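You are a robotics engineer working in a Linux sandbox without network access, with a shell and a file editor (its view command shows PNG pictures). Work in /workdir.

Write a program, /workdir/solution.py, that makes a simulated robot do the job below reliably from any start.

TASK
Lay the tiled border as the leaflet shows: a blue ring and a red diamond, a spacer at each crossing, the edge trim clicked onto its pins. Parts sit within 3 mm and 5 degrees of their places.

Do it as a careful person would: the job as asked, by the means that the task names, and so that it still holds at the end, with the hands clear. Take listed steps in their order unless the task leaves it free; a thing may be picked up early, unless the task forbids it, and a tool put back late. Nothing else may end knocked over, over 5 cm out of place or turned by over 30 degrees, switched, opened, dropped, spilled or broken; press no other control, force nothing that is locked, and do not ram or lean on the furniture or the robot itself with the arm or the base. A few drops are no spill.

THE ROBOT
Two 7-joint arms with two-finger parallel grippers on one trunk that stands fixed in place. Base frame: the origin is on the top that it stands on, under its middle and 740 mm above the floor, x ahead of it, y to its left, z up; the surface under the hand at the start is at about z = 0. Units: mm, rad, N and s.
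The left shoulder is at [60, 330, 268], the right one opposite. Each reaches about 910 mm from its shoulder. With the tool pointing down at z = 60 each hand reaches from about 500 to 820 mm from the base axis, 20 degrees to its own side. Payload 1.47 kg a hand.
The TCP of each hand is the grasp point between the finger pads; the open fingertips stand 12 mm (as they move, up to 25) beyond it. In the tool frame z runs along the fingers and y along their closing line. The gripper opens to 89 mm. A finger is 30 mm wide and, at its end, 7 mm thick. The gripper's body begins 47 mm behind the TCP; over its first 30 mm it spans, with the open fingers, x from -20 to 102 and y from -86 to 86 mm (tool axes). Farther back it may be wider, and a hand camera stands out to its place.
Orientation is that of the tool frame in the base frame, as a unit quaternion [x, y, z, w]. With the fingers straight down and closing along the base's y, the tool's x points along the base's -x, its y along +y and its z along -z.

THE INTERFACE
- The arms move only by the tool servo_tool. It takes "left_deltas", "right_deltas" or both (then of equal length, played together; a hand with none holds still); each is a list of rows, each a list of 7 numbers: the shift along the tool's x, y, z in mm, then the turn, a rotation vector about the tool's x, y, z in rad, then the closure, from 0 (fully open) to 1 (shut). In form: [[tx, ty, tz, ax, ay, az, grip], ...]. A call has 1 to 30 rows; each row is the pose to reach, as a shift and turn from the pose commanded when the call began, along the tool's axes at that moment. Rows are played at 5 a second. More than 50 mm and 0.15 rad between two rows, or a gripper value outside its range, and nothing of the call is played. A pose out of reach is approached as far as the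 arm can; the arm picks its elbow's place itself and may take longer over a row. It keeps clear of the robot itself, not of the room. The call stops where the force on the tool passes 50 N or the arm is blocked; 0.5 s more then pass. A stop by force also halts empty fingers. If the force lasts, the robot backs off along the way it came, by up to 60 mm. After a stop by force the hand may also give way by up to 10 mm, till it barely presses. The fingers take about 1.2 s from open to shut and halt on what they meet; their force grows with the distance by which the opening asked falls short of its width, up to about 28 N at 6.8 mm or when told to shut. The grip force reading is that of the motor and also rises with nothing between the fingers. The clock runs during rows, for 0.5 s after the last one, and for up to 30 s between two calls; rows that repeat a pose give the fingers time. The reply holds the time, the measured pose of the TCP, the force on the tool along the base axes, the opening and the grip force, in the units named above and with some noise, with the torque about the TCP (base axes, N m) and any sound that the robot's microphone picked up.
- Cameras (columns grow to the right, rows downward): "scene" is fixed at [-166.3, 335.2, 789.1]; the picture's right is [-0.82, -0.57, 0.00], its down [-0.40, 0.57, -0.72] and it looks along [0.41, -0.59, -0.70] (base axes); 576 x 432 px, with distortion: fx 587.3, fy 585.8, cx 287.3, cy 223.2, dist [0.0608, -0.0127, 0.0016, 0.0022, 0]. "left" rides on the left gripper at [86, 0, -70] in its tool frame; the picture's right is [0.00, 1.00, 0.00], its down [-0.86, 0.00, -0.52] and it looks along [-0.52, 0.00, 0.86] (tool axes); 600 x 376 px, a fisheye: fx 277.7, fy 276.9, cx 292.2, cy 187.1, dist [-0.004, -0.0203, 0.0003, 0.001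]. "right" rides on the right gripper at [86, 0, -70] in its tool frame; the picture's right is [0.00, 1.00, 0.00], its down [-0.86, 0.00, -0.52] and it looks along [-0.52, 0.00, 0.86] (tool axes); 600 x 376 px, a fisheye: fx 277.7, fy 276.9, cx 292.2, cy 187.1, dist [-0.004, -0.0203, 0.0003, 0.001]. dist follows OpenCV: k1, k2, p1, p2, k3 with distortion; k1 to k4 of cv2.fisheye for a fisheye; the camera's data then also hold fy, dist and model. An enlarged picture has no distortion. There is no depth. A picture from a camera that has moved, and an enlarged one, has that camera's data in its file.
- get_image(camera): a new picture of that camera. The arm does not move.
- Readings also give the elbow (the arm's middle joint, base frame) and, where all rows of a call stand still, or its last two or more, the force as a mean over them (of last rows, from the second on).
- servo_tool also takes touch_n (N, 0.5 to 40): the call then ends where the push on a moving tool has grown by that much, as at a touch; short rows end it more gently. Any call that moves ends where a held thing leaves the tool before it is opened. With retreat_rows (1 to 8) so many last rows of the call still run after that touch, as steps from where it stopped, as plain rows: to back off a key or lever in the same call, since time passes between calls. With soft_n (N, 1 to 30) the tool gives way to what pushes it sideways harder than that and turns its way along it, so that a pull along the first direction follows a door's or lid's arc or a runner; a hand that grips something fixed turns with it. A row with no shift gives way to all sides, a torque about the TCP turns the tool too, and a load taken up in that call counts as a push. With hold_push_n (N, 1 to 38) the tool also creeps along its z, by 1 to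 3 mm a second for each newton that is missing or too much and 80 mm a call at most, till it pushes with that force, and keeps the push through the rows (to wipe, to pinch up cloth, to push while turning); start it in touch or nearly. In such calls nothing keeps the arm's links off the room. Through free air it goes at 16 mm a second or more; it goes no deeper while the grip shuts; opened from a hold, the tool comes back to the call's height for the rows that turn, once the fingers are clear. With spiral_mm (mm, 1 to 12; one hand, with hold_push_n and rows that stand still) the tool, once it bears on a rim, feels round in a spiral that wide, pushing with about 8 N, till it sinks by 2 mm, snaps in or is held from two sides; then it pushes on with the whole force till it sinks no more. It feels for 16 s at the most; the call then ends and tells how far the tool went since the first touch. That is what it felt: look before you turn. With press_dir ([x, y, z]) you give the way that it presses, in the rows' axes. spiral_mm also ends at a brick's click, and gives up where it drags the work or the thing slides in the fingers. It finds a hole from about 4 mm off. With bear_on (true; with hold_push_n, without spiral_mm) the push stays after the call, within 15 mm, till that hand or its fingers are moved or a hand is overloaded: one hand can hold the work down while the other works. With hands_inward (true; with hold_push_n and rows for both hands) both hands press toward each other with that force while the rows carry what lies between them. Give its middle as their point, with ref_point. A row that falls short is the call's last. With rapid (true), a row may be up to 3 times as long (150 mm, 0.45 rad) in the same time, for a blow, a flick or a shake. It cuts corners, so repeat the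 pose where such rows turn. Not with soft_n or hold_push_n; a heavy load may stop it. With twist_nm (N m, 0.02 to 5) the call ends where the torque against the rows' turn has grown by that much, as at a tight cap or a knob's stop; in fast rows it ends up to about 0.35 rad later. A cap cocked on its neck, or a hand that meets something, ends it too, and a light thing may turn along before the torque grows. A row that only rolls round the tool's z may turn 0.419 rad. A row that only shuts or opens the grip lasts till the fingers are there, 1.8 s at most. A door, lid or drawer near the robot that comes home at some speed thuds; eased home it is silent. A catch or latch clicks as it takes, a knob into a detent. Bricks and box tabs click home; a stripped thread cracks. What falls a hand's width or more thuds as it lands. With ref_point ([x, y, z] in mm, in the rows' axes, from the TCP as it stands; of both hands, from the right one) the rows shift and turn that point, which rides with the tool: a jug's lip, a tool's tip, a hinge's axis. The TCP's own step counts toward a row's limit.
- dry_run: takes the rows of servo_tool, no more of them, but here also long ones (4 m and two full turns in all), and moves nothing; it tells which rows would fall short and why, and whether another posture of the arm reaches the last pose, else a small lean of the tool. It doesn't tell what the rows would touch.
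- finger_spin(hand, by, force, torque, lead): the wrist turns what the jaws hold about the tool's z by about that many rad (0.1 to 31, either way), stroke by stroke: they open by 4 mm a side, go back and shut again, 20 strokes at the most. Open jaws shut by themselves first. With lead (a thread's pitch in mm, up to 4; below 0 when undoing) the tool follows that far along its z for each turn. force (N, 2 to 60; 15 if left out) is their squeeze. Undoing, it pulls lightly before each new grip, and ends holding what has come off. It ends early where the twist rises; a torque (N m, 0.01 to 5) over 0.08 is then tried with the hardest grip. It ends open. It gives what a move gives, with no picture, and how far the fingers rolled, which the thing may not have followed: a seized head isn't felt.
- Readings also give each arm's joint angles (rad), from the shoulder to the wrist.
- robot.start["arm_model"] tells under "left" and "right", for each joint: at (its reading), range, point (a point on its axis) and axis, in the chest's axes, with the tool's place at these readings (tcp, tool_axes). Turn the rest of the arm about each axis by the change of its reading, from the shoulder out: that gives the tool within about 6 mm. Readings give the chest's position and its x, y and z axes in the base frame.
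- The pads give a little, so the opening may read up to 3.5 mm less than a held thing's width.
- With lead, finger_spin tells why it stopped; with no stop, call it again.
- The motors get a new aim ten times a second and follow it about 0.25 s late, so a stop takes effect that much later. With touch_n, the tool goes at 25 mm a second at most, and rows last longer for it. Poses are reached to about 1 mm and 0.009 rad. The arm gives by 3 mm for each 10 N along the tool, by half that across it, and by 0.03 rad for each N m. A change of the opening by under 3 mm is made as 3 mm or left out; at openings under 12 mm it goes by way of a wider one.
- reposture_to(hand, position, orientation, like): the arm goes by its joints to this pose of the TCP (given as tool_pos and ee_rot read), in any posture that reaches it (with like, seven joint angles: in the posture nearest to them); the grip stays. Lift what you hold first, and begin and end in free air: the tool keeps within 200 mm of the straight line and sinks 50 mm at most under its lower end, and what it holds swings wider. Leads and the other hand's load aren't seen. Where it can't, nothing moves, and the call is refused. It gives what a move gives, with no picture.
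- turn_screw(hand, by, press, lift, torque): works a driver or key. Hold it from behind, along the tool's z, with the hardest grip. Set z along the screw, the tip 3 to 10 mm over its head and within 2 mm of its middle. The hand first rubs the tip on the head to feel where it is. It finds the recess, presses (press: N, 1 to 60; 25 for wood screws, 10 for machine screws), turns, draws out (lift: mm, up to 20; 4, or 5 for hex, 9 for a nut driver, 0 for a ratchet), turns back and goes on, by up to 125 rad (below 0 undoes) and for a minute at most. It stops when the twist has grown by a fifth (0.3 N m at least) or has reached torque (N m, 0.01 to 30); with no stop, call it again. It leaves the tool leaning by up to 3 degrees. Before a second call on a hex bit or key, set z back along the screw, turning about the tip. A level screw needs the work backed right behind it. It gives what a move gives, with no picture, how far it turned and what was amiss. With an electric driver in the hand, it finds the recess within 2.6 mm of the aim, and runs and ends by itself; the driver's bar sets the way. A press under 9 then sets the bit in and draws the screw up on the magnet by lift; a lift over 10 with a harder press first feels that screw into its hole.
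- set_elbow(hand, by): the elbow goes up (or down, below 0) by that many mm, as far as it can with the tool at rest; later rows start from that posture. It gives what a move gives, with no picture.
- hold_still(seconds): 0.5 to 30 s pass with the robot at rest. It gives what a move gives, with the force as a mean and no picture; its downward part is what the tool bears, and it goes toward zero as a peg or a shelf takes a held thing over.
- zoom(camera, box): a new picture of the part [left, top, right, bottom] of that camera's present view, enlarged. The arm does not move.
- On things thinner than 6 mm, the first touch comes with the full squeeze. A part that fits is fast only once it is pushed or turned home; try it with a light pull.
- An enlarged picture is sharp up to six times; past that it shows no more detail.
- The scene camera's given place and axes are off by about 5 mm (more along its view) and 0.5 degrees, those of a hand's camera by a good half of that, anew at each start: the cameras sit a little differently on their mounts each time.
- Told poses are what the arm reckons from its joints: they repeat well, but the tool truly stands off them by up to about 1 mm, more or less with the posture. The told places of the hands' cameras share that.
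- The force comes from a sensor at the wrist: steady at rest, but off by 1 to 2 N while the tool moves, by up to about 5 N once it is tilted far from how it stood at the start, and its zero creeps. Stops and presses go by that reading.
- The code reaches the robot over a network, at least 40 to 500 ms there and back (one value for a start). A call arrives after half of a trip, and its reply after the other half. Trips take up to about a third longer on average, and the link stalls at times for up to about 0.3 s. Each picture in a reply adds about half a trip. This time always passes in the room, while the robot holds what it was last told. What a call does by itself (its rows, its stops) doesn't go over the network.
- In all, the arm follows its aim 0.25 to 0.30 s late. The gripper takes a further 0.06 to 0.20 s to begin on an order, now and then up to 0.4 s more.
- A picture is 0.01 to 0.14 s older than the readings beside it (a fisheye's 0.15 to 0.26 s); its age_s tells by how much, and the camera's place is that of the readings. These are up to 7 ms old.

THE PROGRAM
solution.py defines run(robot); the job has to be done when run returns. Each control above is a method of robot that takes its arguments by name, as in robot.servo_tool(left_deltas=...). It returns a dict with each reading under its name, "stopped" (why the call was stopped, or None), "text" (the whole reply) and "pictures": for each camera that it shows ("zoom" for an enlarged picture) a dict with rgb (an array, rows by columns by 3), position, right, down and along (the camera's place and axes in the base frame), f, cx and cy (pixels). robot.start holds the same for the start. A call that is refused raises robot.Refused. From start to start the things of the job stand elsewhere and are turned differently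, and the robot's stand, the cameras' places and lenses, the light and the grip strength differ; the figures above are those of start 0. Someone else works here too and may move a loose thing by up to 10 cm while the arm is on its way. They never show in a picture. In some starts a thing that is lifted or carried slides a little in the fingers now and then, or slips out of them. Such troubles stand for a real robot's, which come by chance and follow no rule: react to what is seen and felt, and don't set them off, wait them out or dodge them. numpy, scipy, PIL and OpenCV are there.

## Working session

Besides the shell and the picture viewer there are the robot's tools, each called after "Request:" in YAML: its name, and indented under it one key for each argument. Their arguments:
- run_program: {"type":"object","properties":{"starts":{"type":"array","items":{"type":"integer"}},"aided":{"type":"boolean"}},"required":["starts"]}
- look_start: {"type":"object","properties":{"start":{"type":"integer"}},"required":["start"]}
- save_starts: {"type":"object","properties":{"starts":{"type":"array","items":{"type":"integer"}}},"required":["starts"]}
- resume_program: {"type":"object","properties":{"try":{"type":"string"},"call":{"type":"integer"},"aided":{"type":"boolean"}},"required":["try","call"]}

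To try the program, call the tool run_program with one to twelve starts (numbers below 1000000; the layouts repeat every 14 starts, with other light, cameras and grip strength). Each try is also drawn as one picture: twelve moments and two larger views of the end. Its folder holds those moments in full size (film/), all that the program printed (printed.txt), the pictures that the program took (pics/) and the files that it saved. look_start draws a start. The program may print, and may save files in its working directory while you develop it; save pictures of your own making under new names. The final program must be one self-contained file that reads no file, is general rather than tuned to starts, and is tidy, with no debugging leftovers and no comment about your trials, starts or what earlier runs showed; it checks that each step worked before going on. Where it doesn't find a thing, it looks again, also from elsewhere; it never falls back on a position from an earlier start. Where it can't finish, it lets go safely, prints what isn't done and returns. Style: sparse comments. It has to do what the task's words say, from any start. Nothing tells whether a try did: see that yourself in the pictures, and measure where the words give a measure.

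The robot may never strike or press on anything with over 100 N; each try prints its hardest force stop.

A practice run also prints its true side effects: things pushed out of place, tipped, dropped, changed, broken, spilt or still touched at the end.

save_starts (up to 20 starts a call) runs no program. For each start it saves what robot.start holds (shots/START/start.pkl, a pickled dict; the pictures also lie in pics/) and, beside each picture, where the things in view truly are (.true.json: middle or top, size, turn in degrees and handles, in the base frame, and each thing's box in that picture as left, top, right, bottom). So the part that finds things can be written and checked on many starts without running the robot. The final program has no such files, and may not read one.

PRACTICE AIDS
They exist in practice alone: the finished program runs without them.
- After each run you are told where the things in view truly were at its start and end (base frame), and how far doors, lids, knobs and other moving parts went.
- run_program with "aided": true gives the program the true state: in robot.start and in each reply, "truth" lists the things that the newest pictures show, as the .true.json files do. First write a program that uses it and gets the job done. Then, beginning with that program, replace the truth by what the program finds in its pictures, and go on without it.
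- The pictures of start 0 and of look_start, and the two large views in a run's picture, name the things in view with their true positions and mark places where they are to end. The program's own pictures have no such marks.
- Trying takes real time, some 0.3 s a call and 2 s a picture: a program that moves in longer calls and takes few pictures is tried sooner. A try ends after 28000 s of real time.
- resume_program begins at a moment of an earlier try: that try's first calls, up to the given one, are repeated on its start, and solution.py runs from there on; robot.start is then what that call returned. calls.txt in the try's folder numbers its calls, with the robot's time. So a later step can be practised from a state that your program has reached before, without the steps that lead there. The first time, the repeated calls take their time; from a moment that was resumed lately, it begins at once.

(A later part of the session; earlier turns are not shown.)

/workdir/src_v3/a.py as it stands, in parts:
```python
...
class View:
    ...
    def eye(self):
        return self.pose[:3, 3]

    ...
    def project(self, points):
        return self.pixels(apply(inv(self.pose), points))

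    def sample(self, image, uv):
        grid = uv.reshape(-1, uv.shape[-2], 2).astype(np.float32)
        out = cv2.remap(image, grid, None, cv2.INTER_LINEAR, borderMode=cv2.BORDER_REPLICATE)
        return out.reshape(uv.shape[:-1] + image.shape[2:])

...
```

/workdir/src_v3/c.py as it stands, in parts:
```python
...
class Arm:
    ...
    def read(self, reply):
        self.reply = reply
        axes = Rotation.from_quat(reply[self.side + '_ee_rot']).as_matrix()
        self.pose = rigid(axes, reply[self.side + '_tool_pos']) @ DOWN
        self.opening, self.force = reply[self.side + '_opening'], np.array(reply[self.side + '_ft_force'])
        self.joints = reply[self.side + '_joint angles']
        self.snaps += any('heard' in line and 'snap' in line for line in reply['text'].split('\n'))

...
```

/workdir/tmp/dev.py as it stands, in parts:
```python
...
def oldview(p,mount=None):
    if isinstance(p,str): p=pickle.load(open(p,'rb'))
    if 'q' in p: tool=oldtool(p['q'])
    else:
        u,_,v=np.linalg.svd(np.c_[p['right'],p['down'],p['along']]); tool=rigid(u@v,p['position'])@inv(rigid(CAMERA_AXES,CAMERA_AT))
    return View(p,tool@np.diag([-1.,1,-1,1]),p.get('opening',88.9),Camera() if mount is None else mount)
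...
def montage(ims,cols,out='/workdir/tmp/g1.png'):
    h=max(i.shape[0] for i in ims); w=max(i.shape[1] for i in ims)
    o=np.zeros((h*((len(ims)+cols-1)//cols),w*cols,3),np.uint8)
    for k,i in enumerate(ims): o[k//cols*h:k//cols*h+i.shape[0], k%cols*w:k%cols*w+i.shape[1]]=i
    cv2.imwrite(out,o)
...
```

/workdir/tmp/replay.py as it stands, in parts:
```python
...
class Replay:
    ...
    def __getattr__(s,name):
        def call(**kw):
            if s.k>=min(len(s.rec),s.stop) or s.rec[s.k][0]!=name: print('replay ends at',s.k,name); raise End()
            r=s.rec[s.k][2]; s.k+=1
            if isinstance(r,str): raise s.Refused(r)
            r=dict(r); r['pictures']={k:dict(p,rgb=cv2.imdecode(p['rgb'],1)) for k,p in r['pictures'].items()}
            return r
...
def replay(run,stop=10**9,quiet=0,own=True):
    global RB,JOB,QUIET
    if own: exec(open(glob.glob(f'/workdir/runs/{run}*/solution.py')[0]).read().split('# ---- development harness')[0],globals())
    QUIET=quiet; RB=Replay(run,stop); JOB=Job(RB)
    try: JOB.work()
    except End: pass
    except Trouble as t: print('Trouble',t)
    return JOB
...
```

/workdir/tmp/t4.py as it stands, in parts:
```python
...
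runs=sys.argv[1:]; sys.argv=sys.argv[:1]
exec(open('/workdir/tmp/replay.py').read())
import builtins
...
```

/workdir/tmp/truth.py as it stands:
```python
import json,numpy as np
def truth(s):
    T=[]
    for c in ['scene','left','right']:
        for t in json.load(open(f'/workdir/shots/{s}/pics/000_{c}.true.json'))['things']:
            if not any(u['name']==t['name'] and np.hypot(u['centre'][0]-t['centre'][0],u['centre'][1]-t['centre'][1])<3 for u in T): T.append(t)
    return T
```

```bash
cd /workdir; cat > tmp/ev.sh <<'EOF'
#!/bin/bash
# ev.sh RUN [from call] [to call]
awk -v a=${2:-0} -v b=${3:-99999} '$1>=a && $1<=b' /workdir/runs/$1*/log.txt | grep -E "TROUBLE|END|Error|REFUSED|lost|stock|INJECT|plan .*None|held thing|spot .* 0\.[0-5]" | grep -v "stopped on its way" | sed -E 's/(\.[0-9])[0-9]/\1/g; s/stopped in row.*//; s/ +/ /g' | cut -c1-170
EOF
chmod +x tmp/ev.sh; for s in 42 43 44; do echo == $s; tmp/ev.sh 020_start$s; done
```

```text
== 42
 30 stock r(289,-38) b(381,-53) r(286,-420) r(384,71) b(216,-500) r(403,-421) b(271,62) b(194,-413) s(119,-56) s(145,-112) s(216,-47) t(190,-198)
 55 spot blue [381.4 -53.3 16.0 y-10.9 l0.0] 0.9 moved 0.2
 61 INJECT blue [365.8 -90.2 51.0 y-72.4 l0.0]
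 71 lost blue 28 [363.2 -79.0 22.9 y-79.9 l15.5] 1.0
 73 plan right blue [363.2 -79.0 22.9 y-79.9 l15.5] pick [363.0 -74.5 39.4 y-79.9 l15.5] -> None [390.0 -58.1 16.0 y-102.8 l0.0]
 77 spot blue [363.4 -79.4 22.3 y-80.0 l15.2] 1.0 moved 0.4
 83 INJECT blue [390.0 -58.1 48.0 y-102.8 l0.0]
 93 lost blue 20 [388.1 -55.1 15.5 y-99.6 l0.7] 1.0
106 spot blue [215.7 -499.6 16.0 y-68.2 l0.0] 1.0 moved 0.4
112 INJECT blue [303.4 -425.0 51.0 y11.8 l0.0]
122 lost blue 34 [299.3 -429.7 31.9 y11.3 l0.7] 1.0
124 plan right blue [299.3 -429.7 31.9 y11.3 l0.7] pick [299.4 -429.5 49.0 y11.3 l0.7] -> None [300.0 -500.9 16.0 y11.3 l0.0]
128 spot blue [299.8 -429.7 31.1 y11.2 l0.1] 1.0 moved 0.5
166 spot red [284.8 -418.8 16.0 y-1.9 l0.0] 0.5 moved 1.3
172 INJECT red [312.8 -369.0 51.0 y61.3 l0.0]
182 lost red 68 [310.7 -382.3 22.7 y57.8 l13.5] 1.0
184 plan right red [310.7 -382.3 22.7 y57.8 l13.5] pick [310.7 -386.3 39.4 y57.8 l13.5] -> None [300.0 -412.3 16.0 y57.8 l0.0]
188 spot red [310.9 -381.8 22.2 y57.9 l12.8] 1.0 moved 0.5
194 INJECT red [300.0 -412.3 50.5 y59.1 l0.0]
204 lost red 67 [298.3 -416.5 15.9 y47.4 l0.2] 1.0
216 spot red [383.9 70.9 16.0 y-107.1 l0.0] 1.0 moved 0.3
239 spot blue [388.4 -55.3 16.0 y-99.8 l0.0] 1.0 moved 0.4
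267 spot blue [299.9 -500.7 16.0 y11.6 l0.0] 0.9 moved 0.2
291 spot red [298.5 -416.8 16.0 y47.4 l0.0] 0.9 moved 0.4
297 INJECT red [278.7 -309.4 51.0 y0.0 l0.0]
307 lost red 72 [276.7 -307.4 31.0 y-12.5 l8.9] 0.9
309 plan right red [276.7 -307.4 31.0 y-12.5 l8.9] pick [276.8 -304.8 48.0 y-12.5 l8.9] -> None [270.0 -412.3 16.0 y10.4 l0.0]
340 TROUBLE the fingers met something 
348 lost red 71 [284.8 -461.6 15.6 y11.9 l0.1] 1.0
354 spot red [284.8 -461.9 16.0 y11.9 l0.0] 0.9 moved 0.3
401 plan right blue [194.0 -413.4 16.0 y-179.4 l0.0] pick [198.6 -413.3 28.6 y-179.4 l11.5] -> None [240.0 -441.9 16.0 y-179.4 l0.0]
404 spot blue [193.9 -413.1 16.0 y-179.7 l0.0] 0.9 moved 0.3
457 INJECT spacer [130.9 -59.0 60.5 y-21.6 l0.0]
467 lost spacer 32 [108.7 -21.2 25.5 y-26.0 l1.1] 0.9
479 INJECT spacer [294.2 -248.8 60.5 y-0.0 l0.0]
489 lost spacer 48 [232.9 -83.6 53.9 y12.9 l19.6] 0.8
491 plan right spacer [232.9 -83.6 53.9 y12.9 l19.6] pick [228.1 -85.2 70.0 y147.9 l19.6] -> None [270.0 -58.1 25.5 y12.9 l0.0]
494 spot spacer [233.2 -83.5 53.8 y12.9 l19.5] 0.0 moved 0.4
494 TROUBLE a part is not where it was 
500 lost spacer 16 [269.0 -237.7 26.4 y-94.9 l107.9] 0.6
502 plan right trim [189.7 -197.6 16.0 y-4.2 l0.0] pick [191.5 -172.6 35.6 y-94.2 l0.0] -> None [150.0 -176.1 16.0 y18.6 l0.0]
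511 INJECT trim [150.0 -176.1 48.0 y18.6 l0.0]
521 lost trim 36 [151.0 -174.8 15.0 y-160.5 l2.2] 1.0
523 plan right trim [151.0 -174.8 16.0 y-160.5 l0.0] pick [149.3 -170.1 30.6 y-70.5 l11.5] -> None [150.0 -117.1 16.0 y176.5 l0.0]
528 spot trim [150.8 -174.7 16.0 y-160.7 l0.0] 0.9 moved 0.2
534 INJECT trim [150.0 -117.1 48.0 y176.5 l0.0]
544 lost trim 16 False 0.6
564 stock s(108,-21) s(216,-47) t(137,-116)
573 lost spacer 32 False 0.6
591 spot spacer [216.0 -46.9 25.5 y26.7 l0.0] 1.0 moved 0.5
601 INJECT spacer [305.5 -282.3 54.6 y0.1 l0.3]
603 INJECT spacer [306.2 -282.5 54.5 y0.1 l0.3]
612 lost spacer 64 [306.6 -283.3 45.2 y-1.2 l4.5] 0.8
625 spot spacer [108.3 -20.9 25.5 y-26.4 l0.0] 1.0 moved 0.1
630 spot spacer [108.5 -21.2 25.5 y-26.4 l0.0] 0.9 moved 0.3
653 TROUBLE a part was not found 
674 stock t(137,-115)
685 lost spacer 32 [257.6 -222.8 25.1 y-159.2 l105.5] 0.6
685 TROUBLE a part is out of reach 
705 stock t(137,-116)
715 lost spacer 32 False 0.6
740 TROUBLE a part was not found 
761 stock t(137,-116)
771 lost spacer 32 [265.3 -229.7 47.4 y4.9 l39.7] 0.6
773 plan right spacer [265.3 -229.7 47.4 y4.9 l39.7] pick [260.6 -222.0 64.7 y-136.7 l27.3] -> None [180.0 -176.1 25.5 y4.9 l0.0]
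808 INJECT spacer [305.5 -176.0 60.5 y0.0 l0.0]
818 lost spacer 16 [276.5 -171.0 53.0 y14.3 l0.7] 1.0
820 plan right spacer [276.5 -171.0 53.0 y14.3 l0.7] pick [270.6 -167.3 68.4 y149.3 l0.7] -> None [180.0 -146.6 25.5 y14.3 l0.0]
823 spot spacer [276.1 -170.9 52.5 y13.7 l0.7] 1.0 moved 0.4
865 spot trim [136.5 -113.3 16.0 y-1.9 l0.0] 0.3 moved 2.4
865 TROUBLE a part is not where it was 
873 lost trim 5 False 0.6
894 stock t(137,-115)
902 spot trim [136.6 -117.9 16.0 y-1.8 l0.0] 0.3 moved 2.8
902 TROUBLE a part is not where it was 
919 lost trim 22 False 0.6
939 stock t(137,-117)
947 spot trim [136.4 -118.3 16.0 y-1.8 l0.0] 0.3 moved 1.9
947 TROUBLE a part is not where it was 
965 lost trim 28 False 0.6
984 stock t(137,-116)
992 spot trim [136.6 -118.2 16.0 y-1.7 l0.0] 0.3 moved 2.5
992 TROUBLE a part is not where it was 
1009 lost trim 21 False 0.6
1029 stock t(137,-115)
1037 spot trim [136.1 -117.0 16.0 y-1.8 l0.0] 0.3 moved 2.3
1037 TROUBLE a part is not where it was 
1056 lost trim 11 False 0.6
1077 stock t(137,-116)
1080 END sim [1552.3] real 1951 cpu 124 {'servo_tool': (589, 1448), 'get_image': (87, 86), 'zoom': (134, 134), 'dry_run': (253, 139), 'set_elbow': (17, 20)}
== 43
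 31 stock r(265,-7) b(373,-43) r(385,54) r(297,-431) r(375,-467) b(221,-444) b(288,74) b(372,-544) s(107,-24) s(146,89) s(204,-71) t(197,-229)
 85 INJECT red [361.1 -213.0 51.0 y-164.1 l0.0]
 95 lost red 59 [364.3 -206.5 36.6 y-161.0 l1.0] 1.0
 97 plan right red [364.3 -206.5 36.6 y-161.0 l1.0] pick [364.1 -206.7 53.8 y-71.0 l1.0] -> None [360.0 -28.5 16.0 y-161.0 l0.0]
107 INJECT red [360.0 -28.5 48.0 y-161.0 l0.0]
117 lost red 31 [359.1 -30.5 16.2 y-164.9 l0.7] 1.0
190 INJECT red [279.8 -310.4 48.0 y0.1 l0.0]
200 lost red 65 [279.0 -305.3 27.9 y0.3 l0.7] 1.0
227 TROUBLE the grip missed 
235 lost blue 17 [325.5 -510.6 15.4 y-91.3 l0.6] 1.0
300 cut right [220.0 -443.5 68.5 y-86.6 l0.5] aim [219.9 -443.6 68.1 y-86.7 l0.0] [-0.3, 0.0, 0.1] 
309 lost blue 16 [220.4 -444.8 16.0 y-179.2 l0.8] 1.0
321 INJECT blue [270.0 -203.6 51.0 y0.1 l0.0]
335 lost blue 47 [276.4 -205.1 34.9 y0.4 l19.6] 0.9
337 plan left blue [276.4 -205.1 34.9 y0.4 l19.6] pick [276.7 -217.4 54.0 y90.3 l0.9] -> None [270.0 -58.1 16.0 y0.4 l0.0]
346 INJECT blue [269.7 -58.1 50.5 y1.6 l0.4]
356 lost blue 56 [272.9 -52.0 16.8 y5.5 l3.4] 0.9
390 INJECT blue [270.8 -203.1 50.0 y1.2 l0.2]
400 lost blue 48 [271.4 -202.6 28.2 y-0.6 l0.6] 1.0
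467 INJECT spacer [306.7 -282.9 56.5 y0.3 l0.3]
477 lost spacer 32 [308.5 -283.6 46.1 y90.1 l6.9] 0.8
479 plan right spacer [308.5 -283.6 46.1 y90.1 l6.9] pick [304.9 -280.0 62.2 y135.1 l6.9] -> None [300.0 -412.3 25.5 y90.1 l0.0]
524 INJECT spacer [144.9 91.2 60.5 y26.4 l0.0]
534 lost spacer 32 [142.0 88.5 25.3 y27.6 l1.3] 0.9
545 spot spacer [203.7 -70.4 25.5 y35.6 l0.0] 0.9 moved 0.5
551 INJECT spacer [306.7 -283.7 60.0 y1.4 l0.0]
561 lost spacer 32 [306.6 -283.4 45.3 y91.2 l0.9] 0.8
586 spot spacer [300.3 -412.1 25.5 y91.1 l0.0] 0.9 moved 0.4
592 INJECT spacer [318.8 -341.7 78.5 y90.7 l0.0]
602 lost spacer 32 [309.4 -447.0 5.4 y62.3 l107.6] 0.9
604 plan right spacer [309.4 -447.0 3.8 y62.3 l107.6] pick [302.3 -450.0 29.2 y-157.0 l14.3] -> None [306.6 -439.0 28.0 y62.3 l27.3]
614 INJECT spacer [310.2 -444.3 53.1 y63.1 l89.9]
624 lost spacer 32 [364.3 -392.8 4.2 y94.7 l107.0] 0.9
626 plan right spacer [364.3 -392.8 3.9 y94.7 l107.0] pick [356.7 -405.8 26.2 y59.5 l0.0] -> None [361.9 -397.4 3.6 y117.7 l107.0]
646 lost spacer 32 [363.4 -399.0 4.6 y126.4 l109.5] 0.9
648 plan right spacer [363.4 -399.0 3.3 y126.4 l109.5] pick [362.5 -406.5 29.2 y-96.5 l14.3] -> None [360.8 -404.7 27.8 y126.4 l29.3]
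668 lost spacer 32 [360.7 -424.3 26.3 y40.2 l0.4] 0.9
692 spot spacer [361.1 -424.2 25.5 y39.7 l0.0] 0.9 moved 0.4
710 spot trim [196.8 -228.9 16.0 y-0.3 l0.0] 0.9 moved 0.2
716 INJECT trim [221.4 -228.2 51.0 y-0.0 l0.0]
726 lost trim 34 [202.1 -224.7 15.5 y179.1 l7.9] 1.0
728 plan right trim [202.1 -224.7 15.5 y179.1 l7.9] pick [204.0 -274.8 34.8 y-90.8 l7.9] -> None [180.0 -117.1 16.0 y179.1 l0.0]
738 INJECT trim [178.9 -117.1 50.5 y-179.6 l0.0]
754 lost trim 16 [180.1 -118.9 15.6 y-0.4 l1.5] 0.9
768 spot trim [179.8 -118.7 16.0 y-0.3 l0.0] 0.9 moved 0.3
774 INJECT trim [247.0 -230.6 48.0 y0.1 l0.0]
784 lost trim 9 False 0.6
803 stock 
813 lost trim 9 False 0.6
813 TROUBLE a part was not found 
835 stock 
845 lost trim 7 False 0.6
845 TROUBLE a part was not found 
866 stock 
876 lost trim 9 [237.2 -231.8 26.2 y0.0 l53.6] 0.6
876 TROUBLE a part is out of reach 
896 stock 
907 lost trim 10 False 0.6
914 TROUBLE a part was not found 
917 END sim [1282.3] real 1517 cpu 78 {'servo_tool': (527, 1175), 'get_image': (43, 43), 'zoom': (138, 128), 'set_elbow': (13, 17), 'dry_run': (196, 76)}
== 44
 30 stock r(289,-48) r(297,-432) b(379,-55) b(273,36) r(370,92) b(219,-418) r(403,-434) b(314,-515) s(110,-80) s(180,-58) s(205,108) t(166,-216)
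 63 INJECT blue [339.8 -134.7 51.0 y-148.4 l0.0]
 73 lost blue 34 [334.0 -136.0 35.7 y-142.2 l1.0] 1.0
 75 plan right blue [334.0 -136.0 35.7 y-142.2 l1.0] pick [333.7 -136.0 52.8 y-142.2 l1.0] -> None [330.0 -28.5 16.0 y-142.2 l0.0]
 78 spot blue [333.5 -136.1 35.3 y-142.3 l0.3] 1.0 moved 0.5
 84 INJECT blue [335.0 -65.5 51.1 y-142.3 l0.1]
 94 lost blue 16 [333.0 -57.1 15.5 y-143.3 l0.7] 1.0
107 spot blue [272.7 36.0 16.0 y99.5 l0.0] 0.0 moved 0.0
107 TROUBLE a part is not where it was 
114 lost blue 33 [174.3 52.5 15.0 y100.6 l0.6] 1.0
127 INJECT blue [330.4 -149.8 48.0 y-179.9 l0.0]
137 lost blue 35 [323.8 -158.3 27.3 y172.0 l0.4] 1.0
175 cut right [330.9 -257.0 64.7 y-90.1 l0.2] aim [330.6 -256.4 65.1 y-89.9 l0.0] [0.1, 0.0, 0.2] 
184 lost red 65 [326.5 -253.8 27.8 y172.3 l2.3] 0.9
258 spot red [402.9 -434.7 16.0 y101.1 l0.0] 0.8 moved 0.4
263 INJECT red [402.9 -434.7 51.0 y101.1 l0.0]
273 lost red 52 [402.8 -434.8 15.3 y97.2 l0.2] 1.0
279 spot blue [333.3 -57.1 16.0 y-143.1 l0.0] 1.0 moved 0.4
306 INJECT red [348.6 -369.0 51.0 y52.4 l0.0]
316 lost red 70 [348.9 -379.7 24.3 y56.0 l21.8] 1.0
318 plan right red [348.9 -379.7 24.3 y56.0 l21.8] pick [346.1 -385.4 40.2 y56.0 l21.8] -> None [360.0 -412.3 16.0 y56.0 l0.0]
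428 spot spacer [109.2 -79.8 25.5 y4.5 l0.0] 0.9 moved 0.5
434 INJECT spacer [224.8 -123.4 60.5 y-146.0 l0.0]
444 lost spacer 32 [188.7 -113.2 4.3 y-166.0 l106.9] 0.9
446 plan right spacer [179.8 -58.2 25.5 y0.0 l0.0] pick [174.9 -53.2 40.9 y135.0 l0.0] -> None [180.0 -58.1 25.5 y51.5 l0.0]
452 plan right spacer [178.6 -58.0 25.5 y-15.9 l0.0] pick [184.7 -54.6 40.9 y29.0 l0.0] -> None [180.0 -58.1 25.5 y-67.5 l0.0]
456 spot spacer [178.7 -58.5 25.5 y-16.2 l0.0] 0.9 moved 0.4
462 INJECT spacer [180.0 -58.1 60.5 y-67.5 l0.0]
472 lost spacer 32 [150.2 -82.8 5.0 y-15.4 l106.4] 0.9
474 plan right spacer [150.2 -82.8 4.1 y-15.4 l106.4] pick [147.6 -75.4 29.2 y109.4 l14.3] -> None [214.7 -63.2 28.1 y7.4 l26.2]
493 lost spacer 48 [205.2 -54.8 25.2 y1.3 l0.8] 0.9
495 plan right spacer [205.2 -54.8 25.5 y1.3 l0.0] pick [200.1 -50.0 40.9 y136.3 l0.0] -> None [210.0 -58.1 25.5 y52.9 l0.0]
510 plan right spacer [210.0 -58.1 25.5 y52.9 l0.0] pick [209.0 -51.1 40.9 y97.9 l0.0] -> None [210.0 -58.1 25.5 y104.4 l0.0]
518 INJECT spacer [210.7 -57.4 60.5 y53.0 l0.0]
528 lost spacer 32 [217.9 -49.3 25.0 y50.6 l2.6] 0.9
530 plan right spacer [217.9 -49.3 25.5 y50.6 l0.0] pick [217.2 -42.4 40.9 y95.6 l0.0] -> None [210.0 -58.1 25.5 y102.2 l0.0]
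545 plan right spacer [210.0 -58.1 25.5 y102.2 l0.0] pick [204.1 -54.3 40.9 y147.2 l0.0] -> None [210.0 -58.1 25.5 y153.8 l0.0]
553 INJECT spacer [209.6 -57.4 60.5 y101.4 l0.0]
563 lost spacer 32 [209.7 -59.1 25.6 y10.8 l0.7] 0.9
565 plan right spacer [209.7 -59.1 25.5 y10.8 l0.0] pick [203.9 -55.2 40.9 y145.8 l0.0] -> None [210.0 -58.1 25.5 y62.4 l0.0]
574 INJECT spacer [210.0 -58.1 60.5 y62.4 l0.0]
584 lost spacer 16 [214.2 -58.8 25.8 y-28.2 l2.3] 0.9
586 plan right spacer [214.2 -58.8 25.5 y-28.2 l0.0] pick [220.9 -56.8 40.9 y16.7 l0.0] -> None [210.0 -58.1 25.5 y-79.8 l0.0]
589 spot spacer [214.2 -59.0 25.5 y-29.3 l0.0] 0.9 moved 0.3
601 plan right spacer [210.0 -58.1 25.5 y-79.8 l0.0] pick [215.7 -62.0 40.9 y-34.8 l0.0] -> None [210.0 -58.1 25.5 y-28.2 l0.0]
604 spot spacer [209.6 -58.3 25.5 y-79.9 l0.0] 1.0 moved 0.4
616 plan right spacer [210.0 -58.1 25.5 y-28.2 l0.0] pick [216.7 -56.0 40.9 y16.7 l0.0] -> None [210.0 -58.1 25.5 y-79.8 l0.0]
631 plan right spacer [210.0 -58.1 25.5 y-79.8 l0.0] pick [215.7 -62.0 40.9 y-34.8 l0.0] -> None [210.0 -58.1 25.5 y-28.2 l0.0]
646 plan right spacer [210.0 -58.1 25.5 y-28.2 l0.0] pick [216.7 -56.0 40.9 y16.7 l0.0] -> None [210.0 -58.1 25.5 y-79.8 l0.0]
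661 plan right spacer [210.0 -58.1 25.5 y-79.8 l0.0] pick [215.7 -62.0 40.9 y-34.8 l0.0] -> None [210.0 -58.1 25.5 y-28.2 l0.0]
676 plan right spacer [210.0 -58.1 25.5 y-28.2 l0.0] pick [216.7 -56.0 40.9 y16.7 l0.0] -> None [210.0 -58.1 25.5 y-79.8 l0.0]
691 plan right spacer [210.0 -58.1 25.5 y-79.8 l0.0] pick [215.7 -62.0 40.9 y-34.8 l0.0] -> None [210.0 -58.1 25.5 y-28.2 l0.0]
706 plan right spacer [210.0 -58.1 25.5 y-28.2 l0.0] pick [216.7 -56.0 40.9 y16.7 l0.0] -> None [210.0 -58.1 25.5 y-79.8 l0.0]
721 plan right spacer [210.0 -58.1 25.5 y-79.8 l0.0] pick [215.7 -62.0 40.9 y-34.8 l0.0] -> None [210.0 -58.1 25.5 y-28.2 l0.0]
724 spot spacer [209.8 -58.2 25.5 y-79.5 l0.0] 1.0 moved 0.2
739 END sim [937.8] real 1108 cpu 32 {'servo_tool': (453, 922), 'get_image': (8, 8), 'zoom': (106, 98), 'dry_run': (168, 44), 'set_elbow': (4, 4)}
```

```bash
cd /workdir; for s in 45 46 47; do echo == $s; tmp/ev.sh 020_start$s | grep -v " spot "; done
```

```text
== 45
 30 stock r(282,1) b(305,-510) b(390,-39) r(292,-410) b(219,-468) r(379,-454) b(314,81) r(445,53) s(74,-64) s(159,33) s(226,-60) t(168,-175)
 41 INJECT red [351.4 -176.4 96.0 y129.3 l0.0]
 49 lost red 33 [340.7 -160.4 33.0 y126.0 l10.1] 1.0
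 51 plan right red [340.7 -160.4 33.0 y126.0 l10.1] pick [337.7 -160.4 49.9 y126.0 l10.1] -> None [300.0 -28.5 16.0 y126.0 l0.0]
 86 cut right [305.5 -510.3 68.9 y-86.2 l0.2] aim [331.3 -150.3 97.8 y-178.9 l0.0] [-0.1, 0.0, -0.3] 
 95 lost blue 32 [307.2 -508.4 16.9 y-83.2 l1.3] 0.9
107 INJECT blue [390.6 -39.0 69.0 y3.0 l0.0]
117 lost blue 33 [388.8 -36.9 17.5 y6.1 l1.5] 0.9
129 INJECT red [301.0 -395.4 51.0 y8.1 l0.0]
139 lost red 47 [298.7 -397.8 16.4 y5.6 l0.1] 1.0
150 cut right [218.6 -466.4 67.2 y-179.5 l0.3] aim [218.1 -467.4 68.1 y-179.1 l0.0] [0.0, 0.0, -0.2] 
151 cut right [218.3 -466.1 67.4 y-179.5 l0.3] aim [218.6 -466.4 67.2 y-179.5 l0.3] [-0.2, 0.0, -0.2] 
159 lost blue 32 [220.4 -465.9 15.5 y177.0 l0.5] 1.0
190 INJECT blue [336.0 -129.5 69.0 y172.6 l0.0]
205 lost blue 16 False 0.6
225 stock r(300,-28) r(298,-399) b(221,-467) b(389,-37) b(307,-509) r(446,54) s(75,-64) s(159,33) s(226,-60) t(168,-175)
234 lost blue 0 False 0.6
245 INJECT blue [331.3 -150.3 50.5 y-178.5 l0.0]
255 lost blue 18 [329.8 -151.5 28.7 y178.1 l1.1] 0.9
287 INJECT red [324.5 -331.4 51.0 y93.0 l0.0]
297 lost red 46 [325.3 -371.3 25.6 y95.5 l24.4] 1.0
299 plan right red [325.3 -371.3 25.6 y95.5 l24.4] pick [325.8 -378.3 41.2 y95.5 l24.4] -> None [330.0 -412.3 16.0 y95.5 l0.0]
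454 TROUBLE a part was not found 
476 stock s(74,-64) s(160,34) s(226,-60) t(168,-175)
486 lost blue 40 False 0.6
486 TROUBLE a part was not found 
506 stock s(74,-64) s(160,34) s(226,-60) t(168,-175)
516 lost blue 40 False 0.6
516 TROUBLE a part was not found 
537 stock s(75,-64) s(159,33) s(226,-60) t(168,-175)
547 lost blue 40 False 0.6
547 TROUBLE a part was not found 
567 stock s(74,-64) s(160,34) s(226,-60) t(169,-175)
577 lost blue 40 False 0.6
577 TROUBLE a part was not found 
598 stock s(74,-64) s(159,33) s(226,-60) t(168,-175)
608 lost blue 40 False 0.6
608 TROUBLE a part was not found 
629 stock s(75,-64) s(159,33) s(226,-59) t(168,-175)
640 lost blue 40 False 0.6
643 END sim [1019.2] real 1186 cpu 61 {'servo_tool': (373, 902), 'get_image': (64, 75), 'zoom': (83, 85), 'dry_run': (110, 43), 'set_elbow': (12, 15), 'reposture_to': (1,
== 46
 31 stock b(368,-15) r(335,-498) b(237,-503) r(332,-96) r(442,-458) b(428,-93) b(412,-586) r(578,-60) s(157,-6) s(184,-104) s(262,-118) t(178,-248)
 42 INJECT blue [380.5 -200.0 51.0 y179.8 l0.0]
 52 lost blue 33 [370.8 -196.1 32.3 y170.9 l10.5] 0.9
 54 plan right blue [370.8 -196.1 32.3 y170.9 l10.5] pick [370.7 -199.2 49.2 y170.9 l10.5] -> None [390.0 -28.5 16.0 y-166.1 l0.0]
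 64 INJECT blue [390.0 -28.5 50.5 y-164.8 l0.0]
 74 lost blue 33 [389.9 -13.5 15.9 y167.5 l0.5] 1.0
112 cut right [321.1 -433.9 68.0 y-170.4 l0.3] aim [380.5 -200.0 65.1 y179.8 l0.0] [0.0, -0.2, 0.1] 
121 lost blue 17 [270.6 -483.9 15.7 y-163.2 l0.3] 1.0
133 INJECT blue [383.3 -195.6 51.0 y172.0 l0.0]
149 lost blue 32 [373.0 -205.9 27.9 y178.6 l1.1] 1.0
243 plan right red [441.6 -457.8 16.0 y89.4 l0.0] pick [431.1 -457.6 30.4 y179.4 l26.9] -> None [390.0 -471.4 16.0 y89.4 l0.0]
252 INJECT red [441.3 -457.1 51.0 y89.4 l0.0]
263 lost red 66 [440.7 -457.2 15.5 y90.9 l0.4] 1.0
265 plan right red [440.7 -457.2 16.0 y90.9 l0.0] pick [430.2 -457.4 30.4 y-179.0 l26.9] -> None [390.0 -471.4 16.0 y90.9 l0.0]
276 INJECT red [390.0 -471.4 44.0 y90.9 l0.0]
287 lost red 68 [391.3 -473.7 15.3 y88.2 l0.4] 1.0
333 TROUBLE a part is out of reach 
354 stock r(579,-61) s(156,-5) s(184,-104) s(262,-117) t(178,-248)
354 TROUBLE a part is out of reach 
374 stock r(579,-59) s(156,-5) s(185,-104) s(262,-118) t(178,-248)
376 plan right red [578.5 -59.2 16.0 y-92.9 l0.0] pick [578.7 -54.7 28.6 y-92.9 l11.5] -> None [450.0 -58.1 16.0 y-92.9 l0.0]
385 INJECT red [450.0 -58.1 48.0 y-92.9 l0.0]
396 lost red 29 [448.2 -59.4 15.4 y-90.9 l0.5] 1.0
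438 INJECT spacer [321.9 -158.8 60.5 y17.9 l0.0]
449 lost spacer 32 [300.8 -78.5 4.0 y-153.8 l106.6] 1.0
451 plan right spacer [300.8 -78.5 4.0 y-153.8 l106.6] pick [308.7 -82.5 29.5 y-27.4 l20.1] -> None [295.0 -26.0 31.8 y-153.8 l20.6]
460 INJECT spacer [292.8 -47.5 64.3 y-153.6 l59.1]
470 lost spacer 32 [276.2 -5.2 4.3 y-123.4 l106.3] 0.9
472 plan right spacer [276.2 -5.2 4.1 y-123.4 l106.3] pick [285.0 -4.1 29.5 y7.0 l20.1] -> None [264.5 0.2 31.8 y-123.4 l20.4]
483 INJECT spacer [264.5 0.2 59.8 y-123.4 l20.4]
493 lost spacer 32 [276.8 68.1 4.7 y112.2 l106.0] 1.0
495 plan right spacer [276.8 68.1 4.2 y112.2 l106.0] pick [269.2 54.9 26.2 y-120.0 l0.0] -> None [277.6 43.6 3.9 y112.2 l106.0]
504 INJECT spacer [276.4 67.6 60.5 y113.4 l105.8]
514 lost spacer 32 [260.2 14.6 25.2 y11.1 l1.8] 0.9
532 INJECT spacer [353.2 -333.2 57.5 y-0.1 l0.0]
542 lost spacer 32 [353.6 -333.7 45.1 y0.2 l1.1] 0.8
584 cut right [342.6 -154.2 76.0 y138.4 l0.5] aim [348.5 -221.3 72.9 y134.8 l0.0] [0.1, -0.4, -0.3] 
593 lost spacer 32 [352.5 -49.6 4.0 y107.4 l107.0] 0.9
595 plan right spacer [352.5 -49.6 3.9 y107.4 l107.0] pick [348.9 -57.7 29.5 y-113.4 l20.1] -> None [360.0 -22.8 31.7 y130.3 l21.1]
603 cut right [347.3 -60.3 75.2 y-112.8 l16.9] aim [347.9 -59.8 75.1 y-112.7 l17.1] [0.1, -0.1, -0.5] 
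612 lost spacer 32 [347.2 -64.7 3.6 y170.1 l114.5] 0.9
614 plan right spacer [347.2 -64.7 2.0 y170.1 l114.5] pick [346.2 -72.8 29.5 y-97.2 l20.1] -> None [360.9 -21.0 30.9 y170.1 l28.6]
621 TROUBLE the grip missed 
629 lost spacer 32 [347.0 -64.3 4.2 y169.9 l112.6] 0.9
631 plan right spacer [347.0 -64.3 2.5 y169.9 l112.6] pick [345.8 -72.5 29.5 y-98.4 l20.1] -> None [361.0 -21.5 31.1 y169.9 l26.7]
638 TROUBLE the grip missed 
646 lost spacer 32 [347.1 -64.5 3.9 y168.1 l112.0] 0.9
648 plan right spacer [347.1 -64.5 2.6 y168.1 l112.0] pick [345.9 -71.7 29.2 y-99.0 l14.3] -> None [361.3 -20.3 27.4 y168.1 l31.8]
655 TROUBLE the grip missed 
663 lost spacer 32 [346.9 -64.5 3.8 y168.4 l112.6] 0.9
665 plan right spacer [346.9 -64.5 2.5 y168.4 l112.6] pick [345.7 -71.6 29.2 y-99.0 l14.3] -> None [361.3 -20.2 27.3 y168.4 l32.4]
672 TROUBLE the grip missed 
680 lost spacer 32 [346.8 -64.2 4.4 y168.5 l112.8] 0.9
682 plan right spacer [346.8 -64.2 2.4 y168.5 l112.8] pick [345.5 -72.6 29.9 y-99.1 l25.8] -> None [360.9 -22.9 34.1 y168.5 l21.1]
689 TROUBLE the grip missed 
697 lost spacer 32 [346.5 -64.1 4.1 y166.9 l112.5] 0.9
699 plan right spacer [346.5 -64.1 2.5 y166.9 l112.5] pick [345.0 -72.6 29.9 y-100.3 l25.8] -> None [361.0 -23.0 34.1 y166.9 l20.8]
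706 TROUBLE the grip missed 
714 lost spacer 32 [346.2 -63.9 4.2 y167.7 l112.5] 0.9
718 plan left spacer [346.2 -63.9 2.5 y167.7 l112.5] pick [344.8 -72.1 29.5 y-99.6 l20.1] -> None [361.1 -21.6 31.1 y167.7 l26.6]
726 TROUBLE the grip missed 
734 lost spacer 32 [347.7 -62.9 3.9 y156.7 l116.9] 0.9
736 plan left spacer [347.7 -62.9 1.4 y156.7 l116.9] pick [346.1 -70.6 29.5 y-101.8 l20.1] -> None [361.6 -20.6 30.5 y156.7 l30.9]
743 TROUBLE the grip missed 
751 lost spacer 32 [352.0 -62.3 4.8 y147.4 l107.0] 1.0
757 plan left spacer [352.0 -62.3 3.9 y147.4 l107.0] pick [352.8 -71.1 29.5 y-84.7 l20.1] -> None [365.6 -57.5 31.7 y57.4 l21.1]
777 lost spacer 32 [345.3 -59.8 24.6 y42.9 l1.3] 0.9
810 INJECT trim [293.9 -279.7 48.0 y-0.1 l0.0]
820 lost trim 21 [295.4 -278.9 28.7 y0.2 l6.4] 0.9
820 TROUBLE a part is out of reach 
841 stock 
849 lost trim 18 [293.8 -279.7 29.0 y179.9 l0.1] 0.9
876 END sim [1313.3] real 1533 cpu 71 {'servo_tool': (488, 1150), 'get_image': (33, 40), 'zoom': (134, 143), 'set_elbow': (6, 7), 'dry_run': (214, 118), 'reposture_to': (
== 47
 30 stock b(378,-25) r(276,-26) r(395,49) b(227,-497) r(282,-410) r(379,-421) b(288,92) b(175,-418) s(107,23) s(136,-52) s(190,-96) t(179,-258)
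 68 INJECT red [341.7 -172.2 51.0 y127.1 l0.0]
 78 lost red 29 [335.2 -145.6 44.2 y134.5 l1.0] 0.9
 80 plan right red [335.2 -145.6 44.2 y134.5 l1.0] pick [335.0 -145.9 61.4 y134.5 l1.0] -> None [330.0 -28.5 16.0 y134.5 l0.0]
111 INJECT red [364.9 49.8 51.0 y-91.1 l0.0]
121 lost red 49 [388.7 52.5 16.4 y-83.2 l0.4] 1.0
198 INJECT red [278.0 -310.6 51.0 y0.2 l0.0]
208 lost red 59 [278.3 -306.5 28.5 y4.8 l0.8] 1.0
240 INJECT blue [299.6 28.9 51.0 y117.9 l0.0]
255 lost blue 16 [301.3 30.6 16.5 y110.7 l1.2] 1.0
306 plan right blue [175.5 -418.4 16.0 y163.4 l0.0] pick [183.1 -420.6 29.8 y163.4 l20.1] -> None [210.0 -471.4 16.0 y163.4 l0.0]
315 INJECT blue [210.0 -471.4 48.0 y163.4 l0.0]
325 lost blue 16 [210.2 -474.2 17.3 y166.3 l1.8] 1.0
338 INJECT blue [268.1 -204.3 51.0 y0.2 l0.0]
351 lost blue 47 [270.3 -209.9 35.4 y-0.0 l21.2] 0.9
353 plan left blue [270.3 -209.9 35.4 y-0.0 l21.2] pick [270.2 -221.6 54.8 y90.0 l1.1] -> None [270.0 -58.1 16.0 y-0.0 l0.0]
435 INJECT spacer [284.8 -113.9 60.5 y166.9 l0.0]
445 lost spacer 32 [267.7 -72.4 4.8 y12.9 l109.5] 0.9
447 plan right spacer [267.7 -72.4 3.3 y12.9 l109.5] pick [261.4 -66.5 29.5 y137.3 l20.1] -> None [274.6 -62.3 31.5 y12.9 l23.6]
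456 INJECT spacer [272.5 -71.9 55.6 y12.3 l83.4]
466 lost spacer 32 [326.7 41.1 5.1 y137.0 l106.9] 0.9
469 plan right spacer [326.7 41.1 4.0 y137.0 l106.9] pick [325.8 32.4 29.5 y-96.2 l20.1] -> None [330.6 36.1 31.7 y137.0 l21.0]
479 INJECT spacer [330.6 36.1 57.5 y137.0 l21.0]
489 lost spacer 32 [338.6 -36.7 5.1 y144.8 l105.5] 0.9
491 plan right spacer [338.6 -36.7 4.3 y144.8 l105.5] pick [338.9 -45.7 29.5 y-88.1 l20.1] -> None [329.8 35.7 31.9 y144.8 l19.5]
511 lost spacer 32 [331.7 21.8 26.5 y42.4 l0.7] 0.9
530 INJECT spacer [294.3 -221.5 60.5 y4.8 l0.0]
540 lost spacer 16 [284.9 -196.0 54.3 y6.2 l0.6] 0.9
542 plan right spacer [284.9 -196.0 54.3 y6.2 l0.6] pick [279.6 -191.5 69.7 y141.2 l0.6] -> None [270.0 -58.1 25.5 y6.2 l0.0]
551 INJECT spacer [287.2 -163.1 64.9 y6.4 l0.4]
561 lost spacer 32 [283.9 -183.4 54.7 y6.9 l0.7] 0.9
563 plan right spacer [283.9 -183.4 54.7 y6.9 l0.7] pick [278.6 -179.1 70.1 y141.9 l0.7] -> None [270.0 -58.1 25.5 y6.9 l0.0]
682 INJECT trim [245.1 -230.8 48.0 y0.2 l0.0]
692 lost trim 9 [242.9 -230.3 15.8 y1.4 l0.2] 0.6
722 TROUBLE a part is out of reach 
743 stock 
752 lost trim 14 False 0.6
752 TROUBLE a part was not found 
773 stock 
784 lost trim 10 False 0.6
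784 TROUBLE a part was not found 
805 stock 
815 lost trim 10 False 0.6
815 TROUBLE a part was not found 
835 stock 
845 lost trim 7 False 0.6
845 TROUBLE a part was not found 
866 stock 
876 lost trim 9 [239.7 -204.9 57.9 y-0.6 l2.6] 0.6
879 END sim [1236.7] real 1498 cpu 70 {'servo_tool': (523, 1186), 'get_image': (49, 49), 'zoom': (123, 117), 'dry_run': (174, 63), 'set_elbow': (10, 13)}
```

```bash
cd /workdir; cat > tmp/pics.py <<'EOF'
# pics.py RUN k k ... [RUN k ...] : raw pictures of the given calls -> tmp/g1.png
import sys
args=sys.argv[1:]; sys.argv=sys.argv[:1]
exec(open('/workdir/tmp/replay.py').read())
ims=[]
for a in args:
    if 'start' in a: rec=Replay(a).rec; continue
    k=int(a)
    while not (isinstance(rec[k-1][2],dict) and rec[k-1][2]['pictures']): k-=1
    im=np.clip(cv2.imdecode(list(rec[k-1][2]['pictures'].values())[0]['rgb'],1)[:,:,::-1]*1.2,0,255).astype(np.uint8).copy(); cv2.putText(im,str(k),(5,20),0,.7,(255,255,255),2); ims.append(im)
montage(ims,3 if len(ims)!=4 else 2)
EOF
cat tmp/dev.py; python3 tmp/pics.py 020_start42 544 865 020_start43 784 020_start47 692 020_start45 205 486
```

```text
import sys,pickle,glob,json
for _n in 'abcd':
    try: exec(compile(open(f'/workdir/src/{_n}.py').read(),f'/workdir/src/{_n}.py','exec'))
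    except FileNotFoundError: pass
np.set_printoptions(precision=2,suppress=True,linewidth=170)
sys.path.insert(0,'/workdir/tmp')
from truth import truth
def oldtool(q):
    return rigid(Rotation.from_rotvec([0,0,q[3]]).as_matrix()@Rotation.from_rotvec([q[4],q[5],0]).as_matrix()@np.diag([-1.,1,-1]),q[:3])
def oldview(p,mount=None):
    if isinstance(p,str): p=pickle.load(open(p,'rb'))
    if 'q' in p: tool=oldtool(p['q'])
    else:
        u,_,v=np.linalg.svd(np.c_[p['right'],p['down'],p['along']]); tool=rigid(u@v,p['position'])@inv(rigid(CAMERA_AXES,CAMERA_AT))
    return View(p,tool@np.diag([-1.,1,-1,1]),p.get('opening',88.9),Camera() if mount is None else mount)
def draw(view,items,k=1.5,im=None,boxes=()):
    if im is None: im=cv2.resize(np.clip(view.rgb[:,:,::-1]*1.2,0,255).astype(np.uint8),None,fx=k,fy=k,interpolation=cv2.INTER_CUBIC)
    for rows,T in items:
        rows=rows(T) if callable(rows) else rows
        P=apply(T,rows[:,:3]); ok=view.sees(P,boxes)
        for u,o in zip(view.project(P),ok):
            if abs(u).max()<5000: cv2.circle(im,tuple((((u+.5)*k-.5)*16).astype(int).tolist()),20,(0,255,255) if o else (255,0,255),-1,cv2.LINE_AA,4)
    return im
def drawhand(view,im,k=1.5):
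    for T,lo,hi in hand_boxes(view.shift@view.hand,view.opening,0):
        P=apply(T,np.vstack([np.linspace(a,b,30) for a,b in itertools.combinations(corners(lo,hi),2) if (a!=b).sum()==1]))
        for u in view.project(P):
            if abs(u).max()<5000: cv2.circle(im,tuple((((u+.5)*k-.5)).astype(int).tolist()),1,(255,255,0),-1)
    return im
def montage(ims,cols,out='/workdir/tmp/g1.png'):
    h=max(i.shape[0] for i in ims); w=max(i.shape[1] for i in ims)
    o=np.zeros((h*((len(ims)+cols-1)//cols),w*cols,3),np.uint8)
    for k,i in enumerate(ims): o[k//cols*h:k//cols*h+i.shape[0], k%cols*w:k%cols*w+i.shape[1]]=i
    cv2.imwrite(out,o)
def show(T): return f'[{T[0,3]:.2f} {T[1,3]:.2f} {T[2,3]:.2f} yaw {np.degrees(heading(T)):.2f} lean {np.degrees(lean(T)):.2f}]'
```

View /workdir/tmp/g1.png

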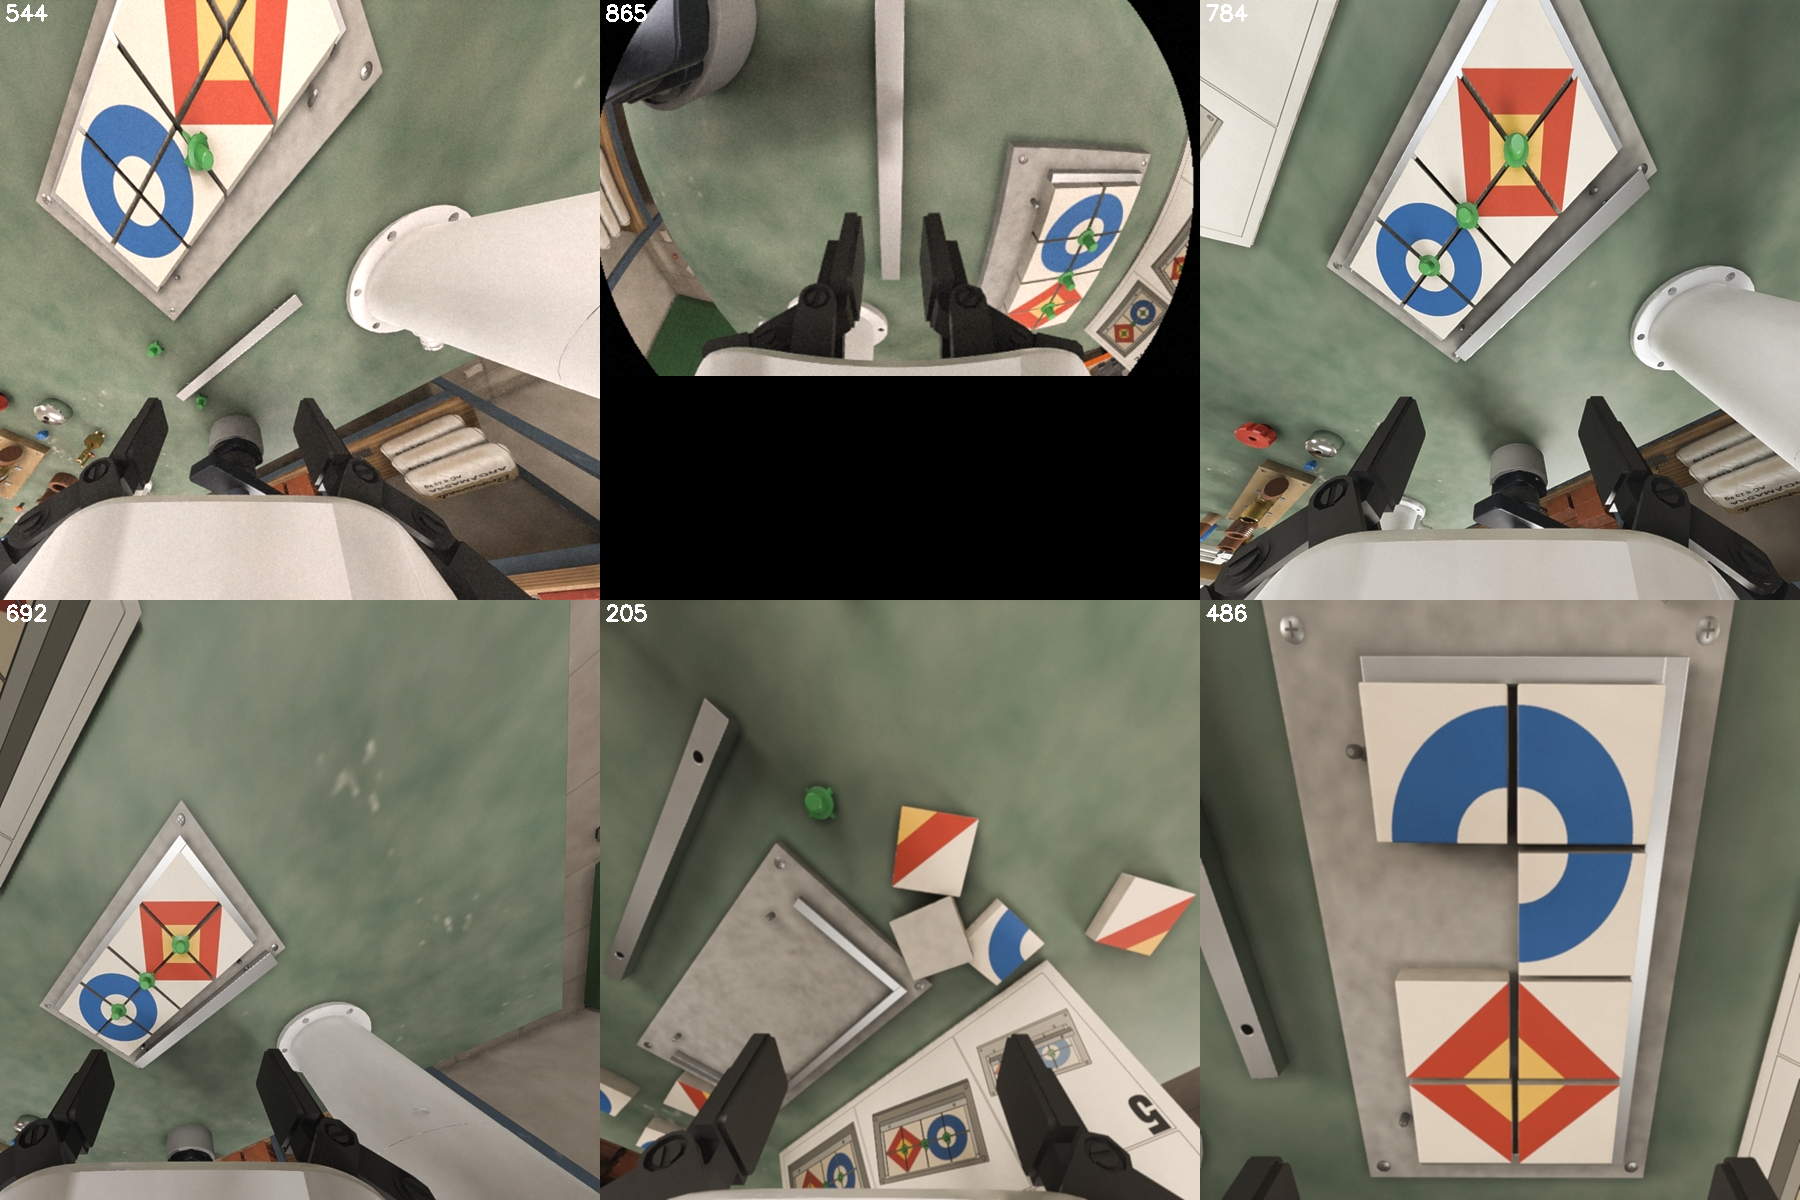

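```bash
cd /workdir; cat > tmp/t1.py <<'EOF'
import sys
sys.argv=sys.argv[:1]
exec(open('/workdir/tmp/replay.py').read())
ims=[]
for name,ks,c in (('020_start43',range(776,815),(226,-231,19)),('020_start47',range(684,755),(229,-230,19)),('020_start42',range(536,545),(134,-116,7))):
    rec=Replay(name).rec
    for k in ks:
        n,kw,r=rec[k-1]
        if n!='zoom': continue
        p=dict(r['pictures']['zoom']); p['rgb']=cv2.imdecode(p['rgb'],1)
        v=oldview(p)
        # virtual strip: plane through the trim's axis, square to the line of sight
        d=np.array(c)-v.eye; d[1]=0; d/=np.linalg.norm(d); a=np.array([-d[2],0,d[0]])
        u,w=np.meshgrid(np.arange(-140,140,.35),np.arange(-24,24,.35))
        P=np.array(c)+u[...,None]*np.array([0,1,0])+w[...,None]*a
        im=np.clip(v.sample(v.rgb,v.project(P))[:,:,::-1]*1.3,0,255).astype(np.uint8).copy()
        cv2.putText(im,f'{name[-2:]} {k} eye {v.eye.round()}',(5,14),0,.5,(0,255,255),1); ims.append(im)
montage(ims,2)
EOF
python3 tmp/t1.py; grep -E "^ *(6[12][0-9]|7[0-9][0-9]) .*grip" runs/020_start46/log.txt; sed -n '/^3[23][0-9] /p' runs/020_start46/log.txt | cut -c1-220
```

```text
621   grip 22.0 28.5
621 TROUBLE the grip missed 
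706   grip 22.0 28.0
706 TROUBLE the grip missed 
726   grip 22.4 27.5
726 TROUBLE the grip missed 
743   grip 22.4 28.2
743 TROUBLE the grip missed 
765   grip 17.2 28.1
786   grip 9.6 28.1
322    study [-0.29  0.23  0.07] 0.90/99 0.80/75 1.00/20 1.00/138 1.00/93 1.00/59 1.00/79
322   held [-36.54 26.97 43.86 y0.19 l0.2] 0.92 slid [0.23 0.79 -3.97 y0.13 l0.1]
324   down 16.8 of 15.9
325    study [-0.3   0.16 -0.28] 0.88/59 0.82/76 0.00/0 1.00/138 1.00/82 1.00/114 1.00/81
325   held [-36.21 26.66 27.99 y-0.28 l0.1] 0.95 slid [-0.17 -0.17 1.07 y0.00 l0.2]
328    study [-0.34  0.14 -0.02] 0.97/117 0.69/70 0.86/51 0.99/138 1.00/120 1.00/130 1.00/72
328   tile (1, 2) off [-9.45 -0.05] -0.55 1.00
328     slits (1, 2) 2.84
333    study [-0.2   0.38  0.15] 0.98/126 0.67/76 1.00/66 1.00/138 1.00/125 1.00/57 1.00/78
333   tile (1, 2) off [-0.14 -0.16] 0.02 1.00
333     slits (1, 2) 2.88
333 TROUBLE a part is out of reach 
```

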